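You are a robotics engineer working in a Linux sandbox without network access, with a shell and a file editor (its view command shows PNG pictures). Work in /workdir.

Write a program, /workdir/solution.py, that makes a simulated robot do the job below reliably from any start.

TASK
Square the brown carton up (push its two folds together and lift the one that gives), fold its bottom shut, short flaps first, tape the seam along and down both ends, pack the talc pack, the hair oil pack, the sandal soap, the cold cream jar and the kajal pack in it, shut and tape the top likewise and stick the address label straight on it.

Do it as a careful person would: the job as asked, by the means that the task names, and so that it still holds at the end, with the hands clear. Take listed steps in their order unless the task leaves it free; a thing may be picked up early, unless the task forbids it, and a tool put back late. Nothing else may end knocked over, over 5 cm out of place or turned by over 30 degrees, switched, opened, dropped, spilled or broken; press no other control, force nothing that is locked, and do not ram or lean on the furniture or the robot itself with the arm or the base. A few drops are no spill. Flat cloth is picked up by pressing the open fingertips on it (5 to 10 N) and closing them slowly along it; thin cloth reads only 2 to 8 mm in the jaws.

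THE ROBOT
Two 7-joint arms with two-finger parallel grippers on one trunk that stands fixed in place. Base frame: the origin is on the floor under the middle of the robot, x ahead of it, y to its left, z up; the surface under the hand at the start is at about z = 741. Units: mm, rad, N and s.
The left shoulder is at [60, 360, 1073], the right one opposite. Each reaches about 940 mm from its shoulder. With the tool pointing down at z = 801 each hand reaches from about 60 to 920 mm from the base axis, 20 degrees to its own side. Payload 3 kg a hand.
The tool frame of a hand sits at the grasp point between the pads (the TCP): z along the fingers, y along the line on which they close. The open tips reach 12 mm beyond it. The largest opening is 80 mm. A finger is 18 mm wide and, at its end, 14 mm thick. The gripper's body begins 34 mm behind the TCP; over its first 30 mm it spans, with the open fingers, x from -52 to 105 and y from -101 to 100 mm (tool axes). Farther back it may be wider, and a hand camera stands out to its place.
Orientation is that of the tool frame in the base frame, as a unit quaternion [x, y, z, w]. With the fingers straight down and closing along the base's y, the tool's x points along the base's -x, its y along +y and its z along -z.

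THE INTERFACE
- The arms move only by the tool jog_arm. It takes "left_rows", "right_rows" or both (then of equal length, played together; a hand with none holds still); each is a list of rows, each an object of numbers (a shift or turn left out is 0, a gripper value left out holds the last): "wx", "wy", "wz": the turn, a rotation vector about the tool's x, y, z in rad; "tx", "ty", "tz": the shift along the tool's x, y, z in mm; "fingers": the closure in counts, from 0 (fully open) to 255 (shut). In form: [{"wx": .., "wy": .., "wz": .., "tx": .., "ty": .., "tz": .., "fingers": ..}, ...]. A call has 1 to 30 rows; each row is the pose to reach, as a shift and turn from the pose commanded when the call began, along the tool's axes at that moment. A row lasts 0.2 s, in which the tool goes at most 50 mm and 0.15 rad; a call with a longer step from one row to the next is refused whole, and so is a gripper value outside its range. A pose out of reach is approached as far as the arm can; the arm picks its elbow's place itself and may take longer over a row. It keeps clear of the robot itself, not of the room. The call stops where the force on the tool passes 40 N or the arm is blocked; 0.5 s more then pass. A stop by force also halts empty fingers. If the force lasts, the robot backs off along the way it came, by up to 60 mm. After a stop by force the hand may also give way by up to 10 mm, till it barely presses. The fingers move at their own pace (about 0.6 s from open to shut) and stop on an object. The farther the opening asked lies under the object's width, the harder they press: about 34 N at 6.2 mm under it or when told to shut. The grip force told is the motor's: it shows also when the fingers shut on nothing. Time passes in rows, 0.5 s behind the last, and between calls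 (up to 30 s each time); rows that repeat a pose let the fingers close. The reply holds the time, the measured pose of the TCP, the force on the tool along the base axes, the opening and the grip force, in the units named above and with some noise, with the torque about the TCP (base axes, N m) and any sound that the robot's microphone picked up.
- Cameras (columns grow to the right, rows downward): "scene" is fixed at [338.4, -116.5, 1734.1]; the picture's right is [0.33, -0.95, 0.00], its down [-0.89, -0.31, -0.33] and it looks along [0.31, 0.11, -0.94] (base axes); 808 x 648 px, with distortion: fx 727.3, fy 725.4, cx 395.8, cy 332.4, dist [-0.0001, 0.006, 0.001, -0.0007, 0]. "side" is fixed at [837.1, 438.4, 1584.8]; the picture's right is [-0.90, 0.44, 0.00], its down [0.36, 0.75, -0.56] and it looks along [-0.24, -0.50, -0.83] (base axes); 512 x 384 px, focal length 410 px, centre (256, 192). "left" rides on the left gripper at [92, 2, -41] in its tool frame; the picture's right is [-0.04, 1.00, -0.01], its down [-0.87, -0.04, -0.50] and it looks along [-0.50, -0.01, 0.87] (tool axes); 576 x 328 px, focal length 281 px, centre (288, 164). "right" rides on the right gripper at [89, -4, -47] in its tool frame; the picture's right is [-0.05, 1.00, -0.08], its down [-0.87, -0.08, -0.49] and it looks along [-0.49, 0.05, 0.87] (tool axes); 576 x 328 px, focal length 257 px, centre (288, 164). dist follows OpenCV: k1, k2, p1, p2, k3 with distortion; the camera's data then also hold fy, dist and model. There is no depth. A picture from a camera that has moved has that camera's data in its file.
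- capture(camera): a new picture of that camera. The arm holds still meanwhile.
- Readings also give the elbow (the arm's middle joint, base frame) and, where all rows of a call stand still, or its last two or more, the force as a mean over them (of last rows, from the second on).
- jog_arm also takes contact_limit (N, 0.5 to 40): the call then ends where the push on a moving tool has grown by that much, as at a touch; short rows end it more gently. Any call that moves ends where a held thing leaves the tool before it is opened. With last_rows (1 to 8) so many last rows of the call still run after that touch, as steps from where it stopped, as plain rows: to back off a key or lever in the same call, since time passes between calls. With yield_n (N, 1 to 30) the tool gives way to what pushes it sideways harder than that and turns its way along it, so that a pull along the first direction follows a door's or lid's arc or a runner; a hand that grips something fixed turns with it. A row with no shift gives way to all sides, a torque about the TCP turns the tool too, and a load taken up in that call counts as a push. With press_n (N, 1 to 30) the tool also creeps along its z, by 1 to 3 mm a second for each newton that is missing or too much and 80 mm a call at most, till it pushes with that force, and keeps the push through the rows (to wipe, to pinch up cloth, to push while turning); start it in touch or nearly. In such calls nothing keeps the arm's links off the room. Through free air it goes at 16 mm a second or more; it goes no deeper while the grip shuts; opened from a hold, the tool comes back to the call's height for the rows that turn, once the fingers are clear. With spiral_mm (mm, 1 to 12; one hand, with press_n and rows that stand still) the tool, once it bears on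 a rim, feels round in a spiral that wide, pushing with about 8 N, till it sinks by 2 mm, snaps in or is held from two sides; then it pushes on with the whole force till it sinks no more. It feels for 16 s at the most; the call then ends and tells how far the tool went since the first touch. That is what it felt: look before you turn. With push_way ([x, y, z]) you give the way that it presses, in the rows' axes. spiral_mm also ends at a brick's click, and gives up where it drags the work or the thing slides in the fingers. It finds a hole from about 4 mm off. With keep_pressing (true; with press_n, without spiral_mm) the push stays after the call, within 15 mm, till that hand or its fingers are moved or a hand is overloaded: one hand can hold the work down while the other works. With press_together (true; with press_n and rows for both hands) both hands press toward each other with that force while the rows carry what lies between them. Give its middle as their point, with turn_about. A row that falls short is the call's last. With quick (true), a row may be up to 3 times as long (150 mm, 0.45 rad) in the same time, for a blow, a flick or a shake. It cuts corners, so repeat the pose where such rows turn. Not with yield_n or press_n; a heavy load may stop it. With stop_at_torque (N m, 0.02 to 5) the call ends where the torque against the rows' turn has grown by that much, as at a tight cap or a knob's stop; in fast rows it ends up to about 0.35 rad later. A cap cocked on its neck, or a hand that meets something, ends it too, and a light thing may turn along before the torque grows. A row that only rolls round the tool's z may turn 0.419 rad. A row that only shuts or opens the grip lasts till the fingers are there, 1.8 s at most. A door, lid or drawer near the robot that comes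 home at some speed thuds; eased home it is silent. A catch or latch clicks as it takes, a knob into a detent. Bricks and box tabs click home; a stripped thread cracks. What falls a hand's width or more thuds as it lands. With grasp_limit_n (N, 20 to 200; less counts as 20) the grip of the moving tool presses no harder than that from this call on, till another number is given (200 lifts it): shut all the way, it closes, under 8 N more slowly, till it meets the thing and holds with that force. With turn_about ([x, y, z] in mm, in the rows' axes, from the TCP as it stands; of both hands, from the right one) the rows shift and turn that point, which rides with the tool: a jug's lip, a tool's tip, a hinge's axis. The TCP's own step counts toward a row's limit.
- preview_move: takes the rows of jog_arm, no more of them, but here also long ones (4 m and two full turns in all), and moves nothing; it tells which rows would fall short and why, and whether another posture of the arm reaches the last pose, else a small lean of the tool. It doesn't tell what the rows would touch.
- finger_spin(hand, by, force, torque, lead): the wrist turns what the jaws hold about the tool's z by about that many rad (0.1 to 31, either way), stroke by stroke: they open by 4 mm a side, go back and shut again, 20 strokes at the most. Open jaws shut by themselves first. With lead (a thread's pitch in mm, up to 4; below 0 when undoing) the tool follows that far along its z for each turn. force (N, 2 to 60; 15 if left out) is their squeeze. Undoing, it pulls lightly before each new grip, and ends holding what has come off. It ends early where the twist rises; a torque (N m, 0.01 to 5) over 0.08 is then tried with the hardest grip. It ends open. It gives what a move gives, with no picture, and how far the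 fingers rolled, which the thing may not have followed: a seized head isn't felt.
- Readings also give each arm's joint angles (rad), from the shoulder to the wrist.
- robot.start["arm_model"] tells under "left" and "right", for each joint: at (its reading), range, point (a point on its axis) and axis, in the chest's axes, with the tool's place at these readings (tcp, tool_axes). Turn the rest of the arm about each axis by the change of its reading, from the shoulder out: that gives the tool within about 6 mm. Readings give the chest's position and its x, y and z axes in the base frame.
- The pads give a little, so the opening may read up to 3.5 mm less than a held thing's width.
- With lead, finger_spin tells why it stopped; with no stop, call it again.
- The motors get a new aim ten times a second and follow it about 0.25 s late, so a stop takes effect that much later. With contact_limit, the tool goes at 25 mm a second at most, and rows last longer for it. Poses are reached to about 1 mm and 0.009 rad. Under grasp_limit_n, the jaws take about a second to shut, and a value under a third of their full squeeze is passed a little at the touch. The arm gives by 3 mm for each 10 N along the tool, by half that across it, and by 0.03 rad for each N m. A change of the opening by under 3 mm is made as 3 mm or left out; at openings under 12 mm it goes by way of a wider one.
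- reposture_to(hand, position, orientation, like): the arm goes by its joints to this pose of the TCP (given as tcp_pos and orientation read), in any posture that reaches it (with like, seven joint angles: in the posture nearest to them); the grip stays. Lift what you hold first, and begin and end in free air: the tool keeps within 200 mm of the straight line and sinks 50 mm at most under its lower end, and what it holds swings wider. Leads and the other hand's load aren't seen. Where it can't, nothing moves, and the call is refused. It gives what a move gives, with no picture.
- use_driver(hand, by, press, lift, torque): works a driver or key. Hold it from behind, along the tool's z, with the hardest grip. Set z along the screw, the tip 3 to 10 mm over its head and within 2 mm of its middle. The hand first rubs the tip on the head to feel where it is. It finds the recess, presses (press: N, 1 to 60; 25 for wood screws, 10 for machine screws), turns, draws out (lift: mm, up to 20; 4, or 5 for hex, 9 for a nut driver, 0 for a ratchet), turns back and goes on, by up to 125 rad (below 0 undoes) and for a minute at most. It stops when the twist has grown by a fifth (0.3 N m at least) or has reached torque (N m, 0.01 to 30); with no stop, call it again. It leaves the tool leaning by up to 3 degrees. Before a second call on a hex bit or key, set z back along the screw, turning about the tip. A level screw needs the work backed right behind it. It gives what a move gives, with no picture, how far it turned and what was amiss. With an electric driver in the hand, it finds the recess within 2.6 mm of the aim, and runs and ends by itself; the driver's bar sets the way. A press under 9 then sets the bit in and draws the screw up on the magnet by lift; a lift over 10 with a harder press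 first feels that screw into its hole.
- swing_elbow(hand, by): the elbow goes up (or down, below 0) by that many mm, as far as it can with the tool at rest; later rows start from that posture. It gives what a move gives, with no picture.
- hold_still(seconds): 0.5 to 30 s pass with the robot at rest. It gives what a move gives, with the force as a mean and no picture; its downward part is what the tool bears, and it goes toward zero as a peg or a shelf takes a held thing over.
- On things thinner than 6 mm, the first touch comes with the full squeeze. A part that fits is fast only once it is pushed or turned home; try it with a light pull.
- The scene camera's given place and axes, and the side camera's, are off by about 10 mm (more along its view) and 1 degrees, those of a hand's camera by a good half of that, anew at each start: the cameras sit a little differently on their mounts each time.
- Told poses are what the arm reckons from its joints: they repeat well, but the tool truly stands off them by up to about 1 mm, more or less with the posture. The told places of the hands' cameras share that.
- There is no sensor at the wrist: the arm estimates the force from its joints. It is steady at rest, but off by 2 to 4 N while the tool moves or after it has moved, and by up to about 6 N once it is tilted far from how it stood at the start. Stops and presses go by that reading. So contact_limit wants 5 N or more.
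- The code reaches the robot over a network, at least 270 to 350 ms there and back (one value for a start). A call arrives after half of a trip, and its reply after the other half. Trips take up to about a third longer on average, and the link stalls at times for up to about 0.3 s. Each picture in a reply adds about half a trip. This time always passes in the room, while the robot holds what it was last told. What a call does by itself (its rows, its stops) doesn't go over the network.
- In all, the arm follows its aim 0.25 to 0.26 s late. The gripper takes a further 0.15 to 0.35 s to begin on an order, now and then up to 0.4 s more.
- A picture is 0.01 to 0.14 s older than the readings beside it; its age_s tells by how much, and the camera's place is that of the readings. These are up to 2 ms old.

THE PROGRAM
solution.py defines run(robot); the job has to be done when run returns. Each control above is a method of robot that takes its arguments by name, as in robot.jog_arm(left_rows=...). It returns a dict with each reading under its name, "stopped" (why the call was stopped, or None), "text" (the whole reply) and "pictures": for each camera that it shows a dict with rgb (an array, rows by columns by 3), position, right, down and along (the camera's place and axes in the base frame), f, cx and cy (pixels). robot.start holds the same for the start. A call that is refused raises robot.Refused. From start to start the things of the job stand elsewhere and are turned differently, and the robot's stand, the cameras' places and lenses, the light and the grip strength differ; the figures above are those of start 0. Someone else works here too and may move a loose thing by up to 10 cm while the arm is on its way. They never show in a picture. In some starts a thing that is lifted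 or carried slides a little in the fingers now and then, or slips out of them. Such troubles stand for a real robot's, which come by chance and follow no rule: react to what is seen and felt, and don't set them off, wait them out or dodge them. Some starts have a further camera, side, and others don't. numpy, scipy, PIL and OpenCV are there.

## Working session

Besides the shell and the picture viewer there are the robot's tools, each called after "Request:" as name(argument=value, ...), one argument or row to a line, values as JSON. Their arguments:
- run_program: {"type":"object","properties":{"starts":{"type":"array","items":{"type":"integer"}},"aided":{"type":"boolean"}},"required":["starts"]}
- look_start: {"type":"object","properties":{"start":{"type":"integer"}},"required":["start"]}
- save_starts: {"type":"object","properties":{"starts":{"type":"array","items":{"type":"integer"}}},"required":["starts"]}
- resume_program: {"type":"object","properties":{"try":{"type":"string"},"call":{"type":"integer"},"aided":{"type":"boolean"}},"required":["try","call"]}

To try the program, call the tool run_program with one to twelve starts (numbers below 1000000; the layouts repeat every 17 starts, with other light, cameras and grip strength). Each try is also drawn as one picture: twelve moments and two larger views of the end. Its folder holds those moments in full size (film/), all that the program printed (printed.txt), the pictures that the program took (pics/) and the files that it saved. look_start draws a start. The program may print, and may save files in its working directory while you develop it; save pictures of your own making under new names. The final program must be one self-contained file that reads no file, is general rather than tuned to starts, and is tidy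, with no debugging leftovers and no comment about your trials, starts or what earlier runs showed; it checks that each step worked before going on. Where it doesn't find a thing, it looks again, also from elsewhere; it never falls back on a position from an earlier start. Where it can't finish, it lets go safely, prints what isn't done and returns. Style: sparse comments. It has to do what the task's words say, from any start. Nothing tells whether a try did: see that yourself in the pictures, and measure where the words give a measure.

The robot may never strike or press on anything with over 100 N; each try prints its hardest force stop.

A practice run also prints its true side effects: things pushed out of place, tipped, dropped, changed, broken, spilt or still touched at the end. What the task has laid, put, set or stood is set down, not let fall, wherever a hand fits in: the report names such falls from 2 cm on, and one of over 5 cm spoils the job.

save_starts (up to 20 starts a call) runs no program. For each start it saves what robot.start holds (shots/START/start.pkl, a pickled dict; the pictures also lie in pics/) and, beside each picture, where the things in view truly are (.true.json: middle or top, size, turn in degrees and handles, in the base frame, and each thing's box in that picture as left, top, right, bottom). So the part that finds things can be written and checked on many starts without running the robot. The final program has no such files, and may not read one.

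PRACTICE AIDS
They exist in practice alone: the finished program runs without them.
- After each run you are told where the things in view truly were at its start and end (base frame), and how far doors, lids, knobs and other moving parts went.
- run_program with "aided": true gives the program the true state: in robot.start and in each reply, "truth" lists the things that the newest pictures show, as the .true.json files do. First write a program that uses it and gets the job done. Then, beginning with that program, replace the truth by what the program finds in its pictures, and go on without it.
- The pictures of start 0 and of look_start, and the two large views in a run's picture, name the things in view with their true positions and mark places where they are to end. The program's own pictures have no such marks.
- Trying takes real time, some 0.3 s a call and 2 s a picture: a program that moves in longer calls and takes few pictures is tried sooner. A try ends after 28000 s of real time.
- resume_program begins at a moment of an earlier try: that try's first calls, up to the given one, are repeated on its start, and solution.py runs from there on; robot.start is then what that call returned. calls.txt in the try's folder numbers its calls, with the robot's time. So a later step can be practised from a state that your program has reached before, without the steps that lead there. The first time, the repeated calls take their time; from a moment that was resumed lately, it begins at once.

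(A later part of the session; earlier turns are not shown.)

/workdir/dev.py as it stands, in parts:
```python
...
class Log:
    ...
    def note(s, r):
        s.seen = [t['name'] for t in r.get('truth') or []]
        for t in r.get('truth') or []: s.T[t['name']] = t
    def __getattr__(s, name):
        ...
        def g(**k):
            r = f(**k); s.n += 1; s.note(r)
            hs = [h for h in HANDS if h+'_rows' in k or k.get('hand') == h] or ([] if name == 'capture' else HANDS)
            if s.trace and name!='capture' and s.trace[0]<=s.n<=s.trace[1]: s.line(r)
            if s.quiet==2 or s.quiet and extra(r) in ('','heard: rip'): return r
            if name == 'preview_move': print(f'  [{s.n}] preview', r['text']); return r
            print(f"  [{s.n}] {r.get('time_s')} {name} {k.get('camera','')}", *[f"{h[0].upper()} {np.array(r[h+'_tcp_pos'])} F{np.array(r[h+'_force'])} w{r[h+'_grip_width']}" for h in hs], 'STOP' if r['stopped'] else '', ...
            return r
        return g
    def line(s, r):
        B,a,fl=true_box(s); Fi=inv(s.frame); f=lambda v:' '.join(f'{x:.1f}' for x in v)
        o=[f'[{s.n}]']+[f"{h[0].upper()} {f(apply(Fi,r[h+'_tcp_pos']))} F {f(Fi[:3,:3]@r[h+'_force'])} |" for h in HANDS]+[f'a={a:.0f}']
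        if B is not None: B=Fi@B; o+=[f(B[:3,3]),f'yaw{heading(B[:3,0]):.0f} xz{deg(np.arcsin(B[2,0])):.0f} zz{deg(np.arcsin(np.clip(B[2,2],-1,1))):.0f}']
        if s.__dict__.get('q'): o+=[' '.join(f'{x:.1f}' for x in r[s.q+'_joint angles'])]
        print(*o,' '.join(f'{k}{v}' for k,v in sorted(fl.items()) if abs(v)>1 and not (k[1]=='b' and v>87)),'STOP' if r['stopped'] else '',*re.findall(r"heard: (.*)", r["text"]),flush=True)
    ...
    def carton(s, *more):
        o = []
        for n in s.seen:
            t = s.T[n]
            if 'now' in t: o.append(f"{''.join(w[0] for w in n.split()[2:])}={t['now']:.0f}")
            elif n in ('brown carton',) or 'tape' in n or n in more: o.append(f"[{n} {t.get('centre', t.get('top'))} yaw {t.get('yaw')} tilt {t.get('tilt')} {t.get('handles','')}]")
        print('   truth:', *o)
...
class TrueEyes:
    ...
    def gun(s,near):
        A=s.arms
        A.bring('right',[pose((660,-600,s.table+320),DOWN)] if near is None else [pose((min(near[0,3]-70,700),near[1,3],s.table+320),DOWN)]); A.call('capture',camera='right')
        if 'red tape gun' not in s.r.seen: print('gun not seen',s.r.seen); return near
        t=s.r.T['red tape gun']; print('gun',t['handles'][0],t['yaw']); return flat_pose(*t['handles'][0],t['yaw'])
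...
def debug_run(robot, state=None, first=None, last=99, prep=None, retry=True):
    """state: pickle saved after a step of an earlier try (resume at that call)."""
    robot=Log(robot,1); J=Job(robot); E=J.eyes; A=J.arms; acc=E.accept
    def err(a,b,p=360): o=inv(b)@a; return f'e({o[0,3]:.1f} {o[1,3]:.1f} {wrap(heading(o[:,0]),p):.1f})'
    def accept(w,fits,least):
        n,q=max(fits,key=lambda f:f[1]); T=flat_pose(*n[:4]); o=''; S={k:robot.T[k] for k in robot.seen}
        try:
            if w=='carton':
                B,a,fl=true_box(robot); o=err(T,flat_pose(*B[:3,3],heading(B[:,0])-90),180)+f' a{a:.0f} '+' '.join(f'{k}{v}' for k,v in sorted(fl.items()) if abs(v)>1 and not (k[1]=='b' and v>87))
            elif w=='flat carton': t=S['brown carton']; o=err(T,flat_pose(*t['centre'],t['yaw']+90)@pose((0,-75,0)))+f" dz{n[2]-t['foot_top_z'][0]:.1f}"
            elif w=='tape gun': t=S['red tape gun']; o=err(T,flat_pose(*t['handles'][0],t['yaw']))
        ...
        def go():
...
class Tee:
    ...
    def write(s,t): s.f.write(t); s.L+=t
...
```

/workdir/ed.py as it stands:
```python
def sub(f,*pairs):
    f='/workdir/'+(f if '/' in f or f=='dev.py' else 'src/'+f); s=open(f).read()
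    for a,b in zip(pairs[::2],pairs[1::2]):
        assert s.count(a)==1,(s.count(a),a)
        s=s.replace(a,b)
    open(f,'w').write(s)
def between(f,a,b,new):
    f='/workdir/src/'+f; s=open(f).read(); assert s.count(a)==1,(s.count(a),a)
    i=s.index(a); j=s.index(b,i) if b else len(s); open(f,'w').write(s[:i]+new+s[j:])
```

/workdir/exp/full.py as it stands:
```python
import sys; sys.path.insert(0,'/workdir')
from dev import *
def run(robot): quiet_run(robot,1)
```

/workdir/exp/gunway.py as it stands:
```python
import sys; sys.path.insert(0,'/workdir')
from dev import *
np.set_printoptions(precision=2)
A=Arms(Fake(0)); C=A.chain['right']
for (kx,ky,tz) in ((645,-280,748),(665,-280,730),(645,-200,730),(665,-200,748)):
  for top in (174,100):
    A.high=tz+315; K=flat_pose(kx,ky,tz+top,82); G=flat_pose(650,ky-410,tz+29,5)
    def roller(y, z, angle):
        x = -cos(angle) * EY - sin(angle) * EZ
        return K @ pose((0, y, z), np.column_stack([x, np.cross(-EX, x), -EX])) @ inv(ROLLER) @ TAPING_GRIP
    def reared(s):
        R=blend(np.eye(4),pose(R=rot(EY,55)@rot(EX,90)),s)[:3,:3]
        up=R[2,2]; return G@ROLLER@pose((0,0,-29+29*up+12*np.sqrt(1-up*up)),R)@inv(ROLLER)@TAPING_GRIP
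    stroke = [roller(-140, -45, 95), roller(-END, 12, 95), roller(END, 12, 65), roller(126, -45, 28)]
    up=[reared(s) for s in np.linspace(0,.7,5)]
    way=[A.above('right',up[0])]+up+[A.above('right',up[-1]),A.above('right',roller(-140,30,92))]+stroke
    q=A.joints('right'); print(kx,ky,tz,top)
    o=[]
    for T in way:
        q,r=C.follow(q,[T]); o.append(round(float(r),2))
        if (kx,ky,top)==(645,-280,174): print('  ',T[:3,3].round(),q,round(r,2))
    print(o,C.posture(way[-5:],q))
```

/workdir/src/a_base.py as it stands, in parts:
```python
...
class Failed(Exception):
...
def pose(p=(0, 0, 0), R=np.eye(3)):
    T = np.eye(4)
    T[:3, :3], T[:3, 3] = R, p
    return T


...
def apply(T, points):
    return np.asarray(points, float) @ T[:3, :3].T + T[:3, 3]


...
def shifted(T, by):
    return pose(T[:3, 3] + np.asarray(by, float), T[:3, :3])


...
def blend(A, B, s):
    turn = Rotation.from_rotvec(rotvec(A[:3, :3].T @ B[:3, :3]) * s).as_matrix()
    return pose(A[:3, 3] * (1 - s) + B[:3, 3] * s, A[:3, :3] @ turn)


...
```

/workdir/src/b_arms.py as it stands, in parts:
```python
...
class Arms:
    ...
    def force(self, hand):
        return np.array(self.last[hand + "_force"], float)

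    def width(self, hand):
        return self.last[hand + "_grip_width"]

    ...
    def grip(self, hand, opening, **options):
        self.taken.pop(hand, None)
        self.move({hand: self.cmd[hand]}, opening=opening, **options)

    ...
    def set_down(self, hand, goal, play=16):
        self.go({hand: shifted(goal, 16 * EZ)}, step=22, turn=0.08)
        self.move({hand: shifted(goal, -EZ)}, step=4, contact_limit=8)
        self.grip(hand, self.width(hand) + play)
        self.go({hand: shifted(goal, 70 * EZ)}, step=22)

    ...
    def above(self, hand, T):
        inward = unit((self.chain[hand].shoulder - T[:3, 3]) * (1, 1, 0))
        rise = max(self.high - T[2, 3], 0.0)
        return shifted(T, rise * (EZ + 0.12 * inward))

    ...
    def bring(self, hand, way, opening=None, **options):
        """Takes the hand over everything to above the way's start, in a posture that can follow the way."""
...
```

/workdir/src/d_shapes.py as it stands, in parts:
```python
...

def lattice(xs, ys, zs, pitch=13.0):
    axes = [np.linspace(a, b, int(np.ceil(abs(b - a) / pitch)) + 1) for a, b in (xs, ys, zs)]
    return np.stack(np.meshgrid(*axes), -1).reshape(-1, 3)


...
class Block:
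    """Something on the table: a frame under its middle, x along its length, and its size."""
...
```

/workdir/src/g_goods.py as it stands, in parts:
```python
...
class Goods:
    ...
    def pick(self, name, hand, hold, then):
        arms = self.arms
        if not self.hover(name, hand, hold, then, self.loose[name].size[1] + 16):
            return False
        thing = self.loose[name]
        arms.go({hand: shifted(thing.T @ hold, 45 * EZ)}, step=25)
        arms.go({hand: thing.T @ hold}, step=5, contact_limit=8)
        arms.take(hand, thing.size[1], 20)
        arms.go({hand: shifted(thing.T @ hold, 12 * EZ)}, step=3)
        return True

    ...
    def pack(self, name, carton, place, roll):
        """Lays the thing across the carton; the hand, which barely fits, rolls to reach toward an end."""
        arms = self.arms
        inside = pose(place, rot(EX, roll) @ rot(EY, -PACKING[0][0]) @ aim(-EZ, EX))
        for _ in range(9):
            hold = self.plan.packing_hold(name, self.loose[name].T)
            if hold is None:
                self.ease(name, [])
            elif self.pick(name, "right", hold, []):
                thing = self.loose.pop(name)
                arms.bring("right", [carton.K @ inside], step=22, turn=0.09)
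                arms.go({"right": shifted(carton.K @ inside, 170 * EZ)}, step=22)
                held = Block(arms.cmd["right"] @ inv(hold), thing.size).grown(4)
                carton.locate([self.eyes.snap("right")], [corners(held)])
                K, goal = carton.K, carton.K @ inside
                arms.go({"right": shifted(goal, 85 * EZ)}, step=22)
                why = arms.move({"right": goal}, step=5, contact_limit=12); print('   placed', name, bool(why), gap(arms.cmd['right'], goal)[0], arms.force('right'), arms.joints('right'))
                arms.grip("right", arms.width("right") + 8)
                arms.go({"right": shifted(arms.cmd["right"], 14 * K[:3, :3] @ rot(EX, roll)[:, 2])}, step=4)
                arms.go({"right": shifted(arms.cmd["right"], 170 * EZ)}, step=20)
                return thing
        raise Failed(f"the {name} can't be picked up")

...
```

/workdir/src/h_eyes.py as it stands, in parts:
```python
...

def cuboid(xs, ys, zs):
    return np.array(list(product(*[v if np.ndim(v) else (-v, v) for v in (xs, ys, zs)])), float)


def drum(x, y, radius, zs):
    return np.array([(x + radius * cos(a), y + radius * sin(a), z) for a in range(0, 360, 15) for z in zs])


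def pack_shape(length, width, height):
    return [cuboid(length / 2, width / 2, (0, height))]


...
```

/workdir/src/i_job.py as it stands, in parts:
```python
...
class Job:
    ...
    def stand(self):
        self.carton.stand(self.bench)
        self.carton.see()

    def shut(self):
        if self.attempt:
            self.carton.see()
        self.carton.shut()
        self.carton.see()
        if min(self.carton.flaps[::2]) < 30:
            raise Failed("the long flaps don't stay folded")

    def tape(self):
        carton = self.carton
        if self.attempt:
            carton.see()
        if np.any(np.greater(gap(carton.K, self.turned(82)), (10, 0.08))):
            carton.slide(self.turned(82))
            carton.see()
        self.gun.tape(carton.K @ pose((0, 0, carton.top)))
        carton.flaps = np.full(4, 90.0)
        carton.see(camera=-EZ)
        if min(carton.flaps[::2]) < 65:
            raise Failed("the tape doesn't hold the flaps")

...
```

View /workdir/v/a.png

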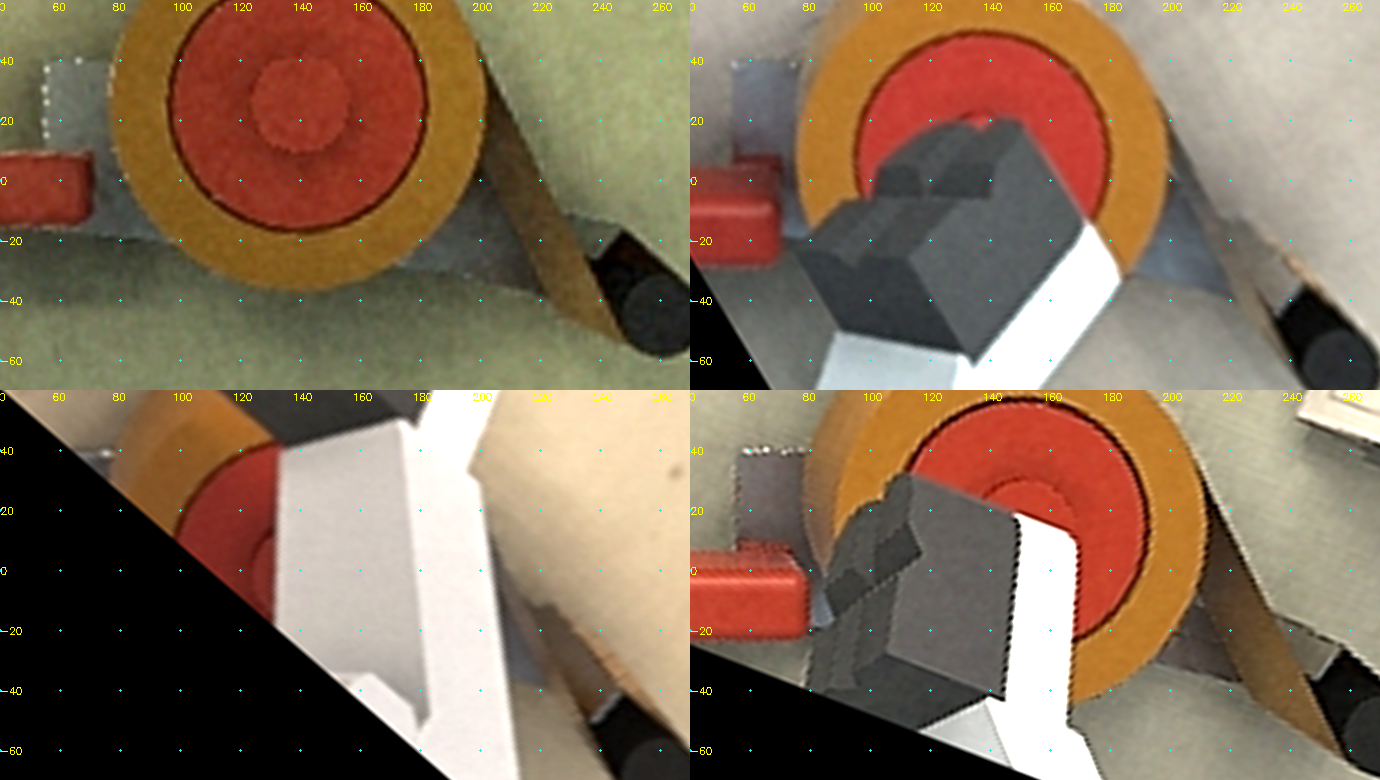

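```bash
cd /workdir && python - <<'E'
from ed import *
s=open('src/h_eyes.py').read()
a=s.index('def cuboid'); b=s.index('def pack_shape'); blk=s[a:b]
open('src/h_eyes.py','w').write(s[:a]+s[b:])
sub('d_shapes.py','def lattice(',blk+'def lattice(')
E
cat > src/f_tape.py <<'E'


# ---------------------------------------------------------------- the tape gun
# Its frame lies in the middle of the handle, x toward the head, z up as it lies.

HANDLE_Z = 29.0
ROLLER = pose((234, -32, 0))
NOSE = np.vstack([drum(234, -32, 12, (-25, 25)), (236, -39, -HANDLE_Z)])
TAPING_GRIP = pose((53, 0, 0), rot(EY, 9) @ DOWN)
SLIDING_GRIP = pose((53, 0, 0), rot(EY, -6) @ DOWN)
STRIP = 18  # The tape is heard to rip once for each 19 mm.


def gun_blocks(G):
    parts = (((7, 0), (132, 26, 44)), ((133, 26), (110, 110, 60)), ((210, -20), (76, 54, 58)))
    return [Block(G @ pose((*at, -HANDLE_Z)), size) for at, size in parts]


def rearing(G):
    """Stands the gun up with its nose on the table; lifted level, it would pivot between the fingers."""
    reared, way = G @ pose((-40, 30, 0), rot(EY, 50) @ rot(EX, 70) @ TAPING_GRIP[:3, :3]), []
    for s in np.linspace(0, 1, 14):
        T = blend(G @ TAPING_GRIP, reared, s)
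        lowest = apply(T @ inv(TAPING_GRIP), NOSE)[:, 2].min()
        way.append(shifted(T, (G[2, 3] - HANDLE_Z - lowest + 3 + 8 * s * s) * EZ))
    return way


def rolling(K, y, z, angle):
    """The hand that has the roller there over the seam, with the gun that steep."""
    x = -cos(angle) * EY - sin(angle) * EZ
    return K @ pose((0, y, z), np.column_stack([x, np.cross(-EX, x), -EX])) @ inv(ROLLER) @ TAPING_GRIP


class Gun:
    def __init__(self, arms, eyes):
        self.arms, self.eyes = arms, eyes
        self.G = self.home = self.roller = None
        self.laid = 0

    def take(self, grip, then):
        arms = self.arms
        self.G = G = self.eyes.gun(self.G)
        arms.bring("right", [G @ grip, then], 50)
        arms.go({"right": shifted(G @ grip, 45 * EZ)})
        arms.go({"right": G @ grip}, step=5, contact_limit=12)
        arms.take("right", 22, 200)

    def lay(self, grip, goal):
        self.arms.set_down("right", goal @ grip, 33)
        self.G, self.eyes.fixed["gun"] = goal, gun_blocks(goal)

    def shift(self, goal):
        self.take(SLIDING_GRIP, goal @ SLIDING_GRIP)
        self.arms.go({"right": [shifted(G @ SLIDING_GRIP, 18 * EZ) for G in (self.G, goal)]}, step=12, turn=0.06)
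        self.lay(SLIDING_GRIP, goal)

    def tape(self, K, firmer):
        """K lies on the carton's top."""
        arms = self.arms
        self.take(TAPING_GRIP, rearing(self.G)[-1])
        park, up = self.G, rearing(self.G)
        aloft = pose((*up[-1][:2, 3], K[2, 3] + 230), rolling(K, 0, 0, 70)[:3, :3])
        straddle = K @ pose((0, 68, 0), rot(EZ, -15) @ rot(EX, 48) @ aim(-EY, -EZ)) @ pose((-9, 0, -12))
        anchor = K @ pose((62, 0, 0), rot(EZ, -90) @ rot(EX, 48) @ aim(-EY, -EZ)) @ pose((-9, 0, -12))
        arms.go({"right": up + [aloft]}, step=20, turn=0.06)
        arms.bring("left", [straddle, anchor], 80)
        arms.go({"left": shifted(straddle, 75 * EZ)})
        self.hold_down(straddle)
        stroke = [rolling(K, *p) for p in ((-140, 45, 82), (-140, -45, 95), (-END, 12, 95), (END, 12, 65), (126, -42, 28))]
        arms.bring("right", stroke, step=25, turn=0.08)
        arms.go({"right": stroke[:2]}, step=20)
        try:
            self.lay_strip(K, straddle, anchor, firmer)
        finally:
            if "right" in arms.taken:
                y, z, angle = self.roller
                arms.go({"right": [rolling(K, 1.2 * y, z, angle), rolling(K, 1.2 * y, 70, 70)][abs(y) < END - 5:]}, step=12)
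                arms.bring("right", [aloft] + up[::-4], step=25, turn=0.08)
                arms.go({"left": shifted(arms.cmd["left"], 80 * EZ)}, step=15)
                arms.go({"right": [shifted(T, 13 * EZ) for T in up[::-1]]}, step=20, turn=0.08)
                self.lay(TAPING_GRIP, park)

    def hold_down(self, touch):
        arms = self.arms
        free = arms.force("left")[2]
        for depth in range(8, 24, 3):
            arms.go({"left": shifted(touch, -depth * EZ)}, step=6)
            if arms.force("left")[2] - free > 21:
                break
        print("   hold", depth, arms.force("left"))

    def lay_strip(self, K, straddle, anchor, firmer):
        """Up the far end, along the seam and down the near end; then the gun tips onto its blade."""
        arms = self.arms

        def roll(*places):
            arms.heard, self.roller = [], places[-1]
            arms.go({"right": [rolling(K, *p) for p in places]}, step=6, turn=0.06)
            self.laid += arms.heard.count("rip")

        def stick(place, stations, first, depth, deepest, more):
            """Rolls from station to station, pressing deeper wherever no tape is heard to come off."""
            for k, station in enumerate(stations, first):
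                enough = min(self.laid, k) + 1
                for trial in np.arange(depth, deepest, more):
                    roll(place(station, trial))
                    if self.laid >= enough:
                        depth = trial
                        break
                print(f" {station:.0f}:{trial:.1f}:{self.laid}", end="")
                if self.laid < k:
                    raise Failed("the tape doesn't come off the gun")
            return depth

        def top(y, depth):
            return y, 12 - depth, np.interp(y, (0, 100), (95, 70))

        seam = np.linspace(-105, 105, 12)
        depth = stick(lambda z, d: (d - 126, z, 95), (-44, -28, -9), 0, 1 + firmer, 12, 1.5)
        roll((depth - 126, -2, 95), (-123, 7, 95), (-120, 11, 95), (-END, 14, 95))
        depth = stick(top, seam[:4], 3, firmer - 1, 9, 0.8)
        arms.go({"left": [shifted(T, 25 * EZ) for T in (straddle, anchor)]}, step=20)
        self.hold_down(anchor)
        stick(top, seam[4:], 7, depth, 9, 0.8)
        roll((END, 13, 58), (122, 10, 46), (126, 3, 36))
        depth = stick(lambda z, d: (126 - d, z, 28), (-9, -26, -41), 15, 1 + firmer, 14, 1.5)
        for angle in range(34, 65, 5):
            roll((126 - depth, -42, angle)); print(" cut", angle, end="")
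            if "snap" in arms.heard:
                break
E
python - <<'E'
from ed import *
sub('i_job.py','''        self.gun.tape(carton.K @ pose((0, 0, carton.top)))
''','''        self.gun.tape(carton.K @ pose((0, 0, carton.top)), 4.0 * (self.gun.laid > 0))
        if self.gun.laid < STRIP - self.attempt // 2:
            raise Failed("the tape isn't down all along")
''','''            self.carton.see()
        self.carton.shut()''','''            self.carton.see()
        self.gun.laid = 0
        self.carton.shut()''')
sub('dev.py',"            r = f(**k); s.n += 1; s.note(r)\n","            r = f(**k); s.n += 1; s.note(r); s.held(r)\n",
"    def line(s, r):",'''    def held(s, r):
        A=s.__dict__.get('A'); H=s.__dict__.setdefault('H',{})
        for h in HANDS:
            if A is None or h+'_tcp_pos' not in r: continue
            T=inv(pose(r[h+'_tcp_pos'],Rotation.from_quat(r[h+'_orientation']).as_matrix()))
            c={n:apply(T,[s.T[n]['centre']]+list(s.T[n].get('handles') or [])).ravel() for n in s.seen if n in GOODS or 'gun' in n}
            if h not in A.taken or not c: H[h]=c; continue
            n=min(c,key=lambda n:np.linalg.norm(c[n][-3:]))
            if n in H[h] and np.abs(c[n]-H[h][n]).max()>2.2: print(f'   [{s.n}] slid {n}',c[n]-H[h][n],r[h+'_grip_force']); H[h]=c
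    def line(s, r):''',"J=Job(robot); E=J.eyes; A=J.arms;","J=Job(robot); E=J.eyes; robot.A=A=J.arms;")
s=open('exp/gunway.py').read(); a=s.index('    def roller'); b=s.index("    q=A.joints")
s=s[:a]+'''    up=rearing(G); aloft = pose((*up[-1][:2, 3], K[2, 3] + 230), rolling(K, 0, 0, 70)[:3, :3])
    way=[A.above('right',up[0])]+up[::4]+[aloft]+[rolling(K, *p) for p in ((-140, 45, 82), (-140, -45, 95), (-END, 12, 95), (END, 12, 65), (126, -42, 28))]
'''+s[b:]
s=s.replace("for T in way:","for T in way+[rolling(K,150,70,70),aloft]+up[::-4]:").replace("if (kx,ky,top)==(645,-280,174)","if 0")
open('exp/gunway.py','w').write(s)
E
python exp/gunway.py | cut -c1-200
```

```text
645 -280 748 174
[0.63, 0.62, 0.09, -18.68, -23.16, -15.15, 0.24, 0.44, 0.59, 0.5, 0.23, 0.29, 0.56, -21.38, -25.34, -18.06, 0.0] (array([-0.81,  0.91,  0.94,  1.39,  1.09,  1.34,  1.02]), np.float64(0.288506116508342
645 -280 748 100
[0.63, 0.62, 0.09, -18.68, -23.16, -14.83, 0.24, 0.32, 0.49, 0.5, 0.29, 0.32, 0.48, -23.16, -24.77, -17.59, 0.0] (array([-0.57,  0.86,  0.51,  1.37,  1.33,  1.52,  0.87]), np.float64(0.344565539519950
665 -280 730 174
[0.62, 0.58, 0.07, -18.8, -23.2, -14.76, 0.19, 0.35, 0.51, 0.55, 0.3, 0.35, 0.53, -22.62, -25.21, -17.61, 0.0] (array([-0.54,  0.85,  0.52,  1.26,  1.34,  1.52,  0.99]), np.float64(0.34198954282218486
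665 -280 730 100
[0.62, 0.58, 0.07, -18.8, -23.2, -14.78, 0.19, 0.22, 0.41, 0.55, 0.37, 0.39, 0.45, -24.8, -24.65, -17.16, 0.0] (array([-0.54,  0.96,  0.53,  1.25,  1.29,  1.51,  0.9 ]), np.float64(0.3299702454182686)
645 -200 730 174
[0.63, 0.61, 0.57, 0.0, -7.6, 0.25, 0.75, 0.52, 0.68, 0.47, 0.24, 0.27, 0.5, -4.11, -6.76, 0.07, 0.57] (array([-0.65,  0.84,  0.83,  1.45,  1.24,  1.28,  0.92]), np.float64(0.24336851675136328))
645 -200 730 100
[0.63, 0.61, 0.57, 0.0, -7.6, 0.23, 0.63, 0.39, 0.56, 0.49, 0.32, 0.33, 0.51, -4.12, -6.75, 0.07, 0.57] (array([-0.47,  0.85,  0.54,  1.43,  1.39,  1.41,  0.8 ]), np.float64(0.33712456397360757))
665 -200 748 174
[0.64, 0.62, 0.58, 0.03, -6.85, 0.24, 0.71, 0.49, 0.65, 0.53, 0.28, 0.32, 0.57, -2.3, -6.65, 0.06, 0.59] (array([-0.62,  0.89,  0.85,  1.33,  1.19,  1.27,  1.  ]), np.float64(0.28589038361967223))
665 -200 748 100
[0.64, 0.62, 0.58, 0.03, -6.85, 0.24, 0.61, 0.36, 0.54, 0.55, 0.35, 0.37, 0.56, -2.3, -6.65, 0.06, 0.59] (array([-0.45,  0.89,  0.54,  1.33,  1.37,  1.4 ,  0.87]), np.float64(0.3653977615268764))
```

```bash
cd /workdir && python - <<'E'
from ed import *
sub('f_tape.py','pose((-40, 30, 0), rot(EY, 50)','pose((-100, 75, 0), rot(EY, 50)')
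E
python exp/gunway.py | cut -c1-110; cat v/sim1.txt; for s in 184 174; do sed -n '/== 2 /,/== 3/p;/== 10 /,$p' runs/084_start$s/log.txt | grep -v "^    [a-z~^ ]" | sed 's/STOP stopped in row/row/; s/  */ /g' | cut -c1-220 | head -24; done; grep -B6 -A6 missed runs/084_start173/log.txt | cut -c1-200
```

```text
645 -280 748 174
[0.63, 0.62, 0.45, 0.11, 0.08, 0.5, 0.82, 0.6, 0.73, 0.52, 0.27, 0.32, 0.6, 0.35, 0.08, 0.21, 0.53] (array([-0
645 -280 748 100
[0.63, 0.62, 0.45, 0.11, 0.08, 0.49, 0.8, 0.51, 0.71, 0.53, 0.35, 0.36, 0.58, 0.35, 0.08, 0.21, 0.53] (array([
665 -280 730 174
[0.62, 0.58, 0.44, 0.11, 0.06, 0.5, 0.7, 0.43, 0.66, 0.58, 0.34, 0.38, 0.64, 0.33, 0.07, 0.21, 0.52] (array([-
665 -280 730 100
[0.62, 0.58, 0.44, 0.11, 0.06, 0.48, 0.7, 0.33, 0.6, 0.6, 0.42, 0.43, 0.63, 0.33, 0.07, 0.21, 0.52] (array([-0
645 -200 730 174
[0.63, 0.61, 0.72, 0.63, 0.64, 0.78, 0.89, 0.67, 0.8, 0.47, 0.24, 0.28, 0.5, 0.68, 0.62, 0.64, 0.68] (array([-
645 -200 730 100
[0.63, 0.61, 0.72, 0.63, 0.64, 0.78, 0.84, 0.54, 0.75, 0.5, 0.34, 0.34, 0.49, 0.68, 0.63, 0.65, 0.68] (array([
665 -200 748 174
[0.64, 0.62, 0.75, 0.63, 0.64, 0.76, 0.77, 0.53, 0.73, 0.53, 0.29, 0.33, 0.55, 0.71, 0.63, 0.65, 0.69] (array(
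665 -200 748 100
[0.64, 0.62, 0.75, 0.63, 0.64, 0.79, 0.77, 0.46, 0.71, 0.55, 0.37, 0.38, 0.54, 0.71, 0.63, 0.65, 0.69] (array(
76 8 | Sl:talc>680,20 Sl:oil>580,240 || ok ok ok Sl:cream>660,200 ok M:kajal>893,-23 FAIL no hand gets at the kajal pack 4s [893. -23.]118 [821. 132.]-86
98 13 | Sl:oil>600,20 Sl:kajal>700,80 || M:talc>904,-79 FAIL no hand gets at the talc pack 4s [904. -79.]-8 [853. 125.]-84
== 2 square the carton up [43] 90s real 79
 [46] see flat carton 705 -313 -10 [0] q95 e(-0.9 1.8 -0.6) dz1.5
 [49] 100.8 jog_arm R [ 686.3 -308.7 757. ] F[-0.2 -0.8 1.2] w80.0 row 7 (right hand): touch
 [53] see flat carton 667 -319 5 [1] q92 e(-2.3 2.1 -0.3) dz1.5
 [56] see hair oil pack 680 -21 75 [114 39 38] q100 e(-0.7 1.3 -0.0)
 [70] see talc pack 871 -23 4 [112 56 32] q96 e(-0.5 -1.2 -0.1)
 [74] see talc pack 979 -112 4 [112 56 32] q0 e(4.3 -104.2 -1.0)
 [80] see talc pack 966 -7 5 [112 56 31] q100 e(0.6 1.6 0.4)
 [84] see sandal soap 764 -17 80 [84 54 28] q99 e(-1.8 0.8 -0.2)
 [91] 196.7 jog_arm R [599.9 200.6 767.3] F[0.4 0.3 1.2] w55.6 row 5 (right hand): touch
 !! job:40 goods:204 goods:197
Trying to square the carton up: no hand gets at the talc pack.
== 2 square the carton up [96] 210s real 179
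 [98] see flat carton 667 -319 5 [1] q90 e(-2.1 1.6 -0.3) dz1.5
 !! job:40 goods:204 goods:197
Trying to square the carton up: no hand gets at the talc pack.
== 2 square the carton up [99] 217s real 185
 [101] see flat carton 667 -319 5 [1] q89 e(-2.3 1.7 -0.3) dz1.5
 !! job:40 goods:204 goods:197
Trying to square the carton up: no hand gets at the talc pack.
== 2 square the carton up [102] 224s real 190
 [104] see flat carton 668 -319 5 [1] q89 e(-1.8 1.6 -0.3) dz1.5
 !! job:40 goods:204 goods:197
Trying to square the carton up: no hand gets at the talc pack.
== 2 square the carton up [44] 90s real 79
 [47] see flat carton 684 -195 11 [0] q97 e(-0.0 -0.5 -0.4) dz0.5
 [50] 101.6 jog_arm R [ 665.6 -198.7 759.9] F[ 0.8 -0.4 -0.1] w79.9 row 5 (right hand): touch
 [54] see flat carton 664 -317 8 [1] q94 e(-1.1 -0.2 0.4) dz0.5
 [56] see flat carton 664 -317 8 [1] q95 e(-1.4 -0.5 0.3) dz0.5
 [62] 128.7 jog_arm L [ 633.6 -112.5 748.1] F[-0.1 1.4 1.9] w48.0 row 14 (left hand): touch
 [64] 132.2 jog_arm R [ 685.1 -488.5 757.5] F[ 0.5 -0.1 1. ] w60.1 row 9 (right hand): touch
 squeeze 3.0 16.12158529259044 15.017388306989009
 [79] see carton 671 -348 8 [73] q87 e(-0.5 0.9 -0.2) a74 
== 3 stand it bottom up [79] 175s real 154
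== 10 pack the talc pack [363] 774s real 797
 [367] see talc pack 907 119 70 [100 50 28] q99 e(-0.9 -0.6 -0.1)
 [369] 792.4 jog_arm L [887. 126.3 765.7] F[-0.1 0.4 1.5] w33.9 row 18 (left hand): touch
 drawn to [829.8 140.1]
 [372] see talc pack 835 139 74 [100 49 28] q100 e(-0.5 -0.9 -0.3)
 [377] see talc pack 835 139 73 [100 50 28] q100 e(-0.7 -1.0 -0.5)
 [393] see talc pack 779 20 0 [100 51 28] q100 e(-0.5 0.7 0.1)
 [399] 853.5 jog_arm R [ 726.3 -67.5 1050.6] F[ 1.3 -1. -0.2] w24.6 STOP heard: thud | stopped in row 4 (right hand): the held thing left the tool; the commanded pose is now the measured one
 !! job:143 job:93 goods:217 arms:159 arms:68 arms:37
Trying to pack the talc pack: what the right hand held has slipped out.
== 10 pack the talc pack [401] 858s real 859
 !! job:143 job:93 goods:212
Traceback (most recent call last):
 File "/workdir/src/i_job.py", line 143, in <lambda>
   [313] see talc pack 559 201 180 [102  51  29] q99 e(-0.1 -0.2 0.1)
== 11 pack the hair oil pack [326] 774s real 745
   [332] see hair oil pack 641 96 106 [101  35  36] q100 e(-0.7 -0.7 0.6)
   !! job:143 job:93 goods:214 goods:191 goods:181 goods:155 goods:149 arms:91
Trying to pack the hair oil pack: the left hand has missed its hold.
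== 11 pack the hair oil pack [339] 804s real 762
   [342] see hair oil pack 666 30 105 [102  35  36] q100 e(0.0 -0.4 0.3)
   [346] see hair oil pack 666 29 106 [103  35  36] q98 e(0.8 -0.3 0.8)
   [361] see hair oil pack 661 21 120 [103  35  36] q100 e(0.8 0.7 0.2)
   [370] see carton 658 -282 8 [100  -1 -34 -34 -34 -31] q98 e(-1.9 0.5 -0.5) a90 bt-35 ft-35 lt-34 rt-34
   placed hair oil pack False 0.0 [-0.5  0.7  2.7] [-0.5  0.7  0.6  2.2 -0.3  0.  -3. ]
```

```bash
cd /workdir; python - <<'E'
from ed import *
sub('f_tape.py','pose((-100, 75, 0), rot(EY, 50)','pose((-115, 80, 0), rot(EY, 50)')
sub('g_goods.py','thing = self.loose.pop(name)\n','thing = self.loose[name]\n','''                arms.grip("right", arms.width("right") + 8)
''','''                del self.loose[name]
                arms.grip("right", arms.width("right") + 8)
''','''        for _ in range(9):
            hold = self.plan''','''        for _ in range(10):
            if name not in self.loose:
                return
            hold = self.plan''','''                return thing
''','')
E
cp exp/full.py solution.py
```

```text
(no output)
```

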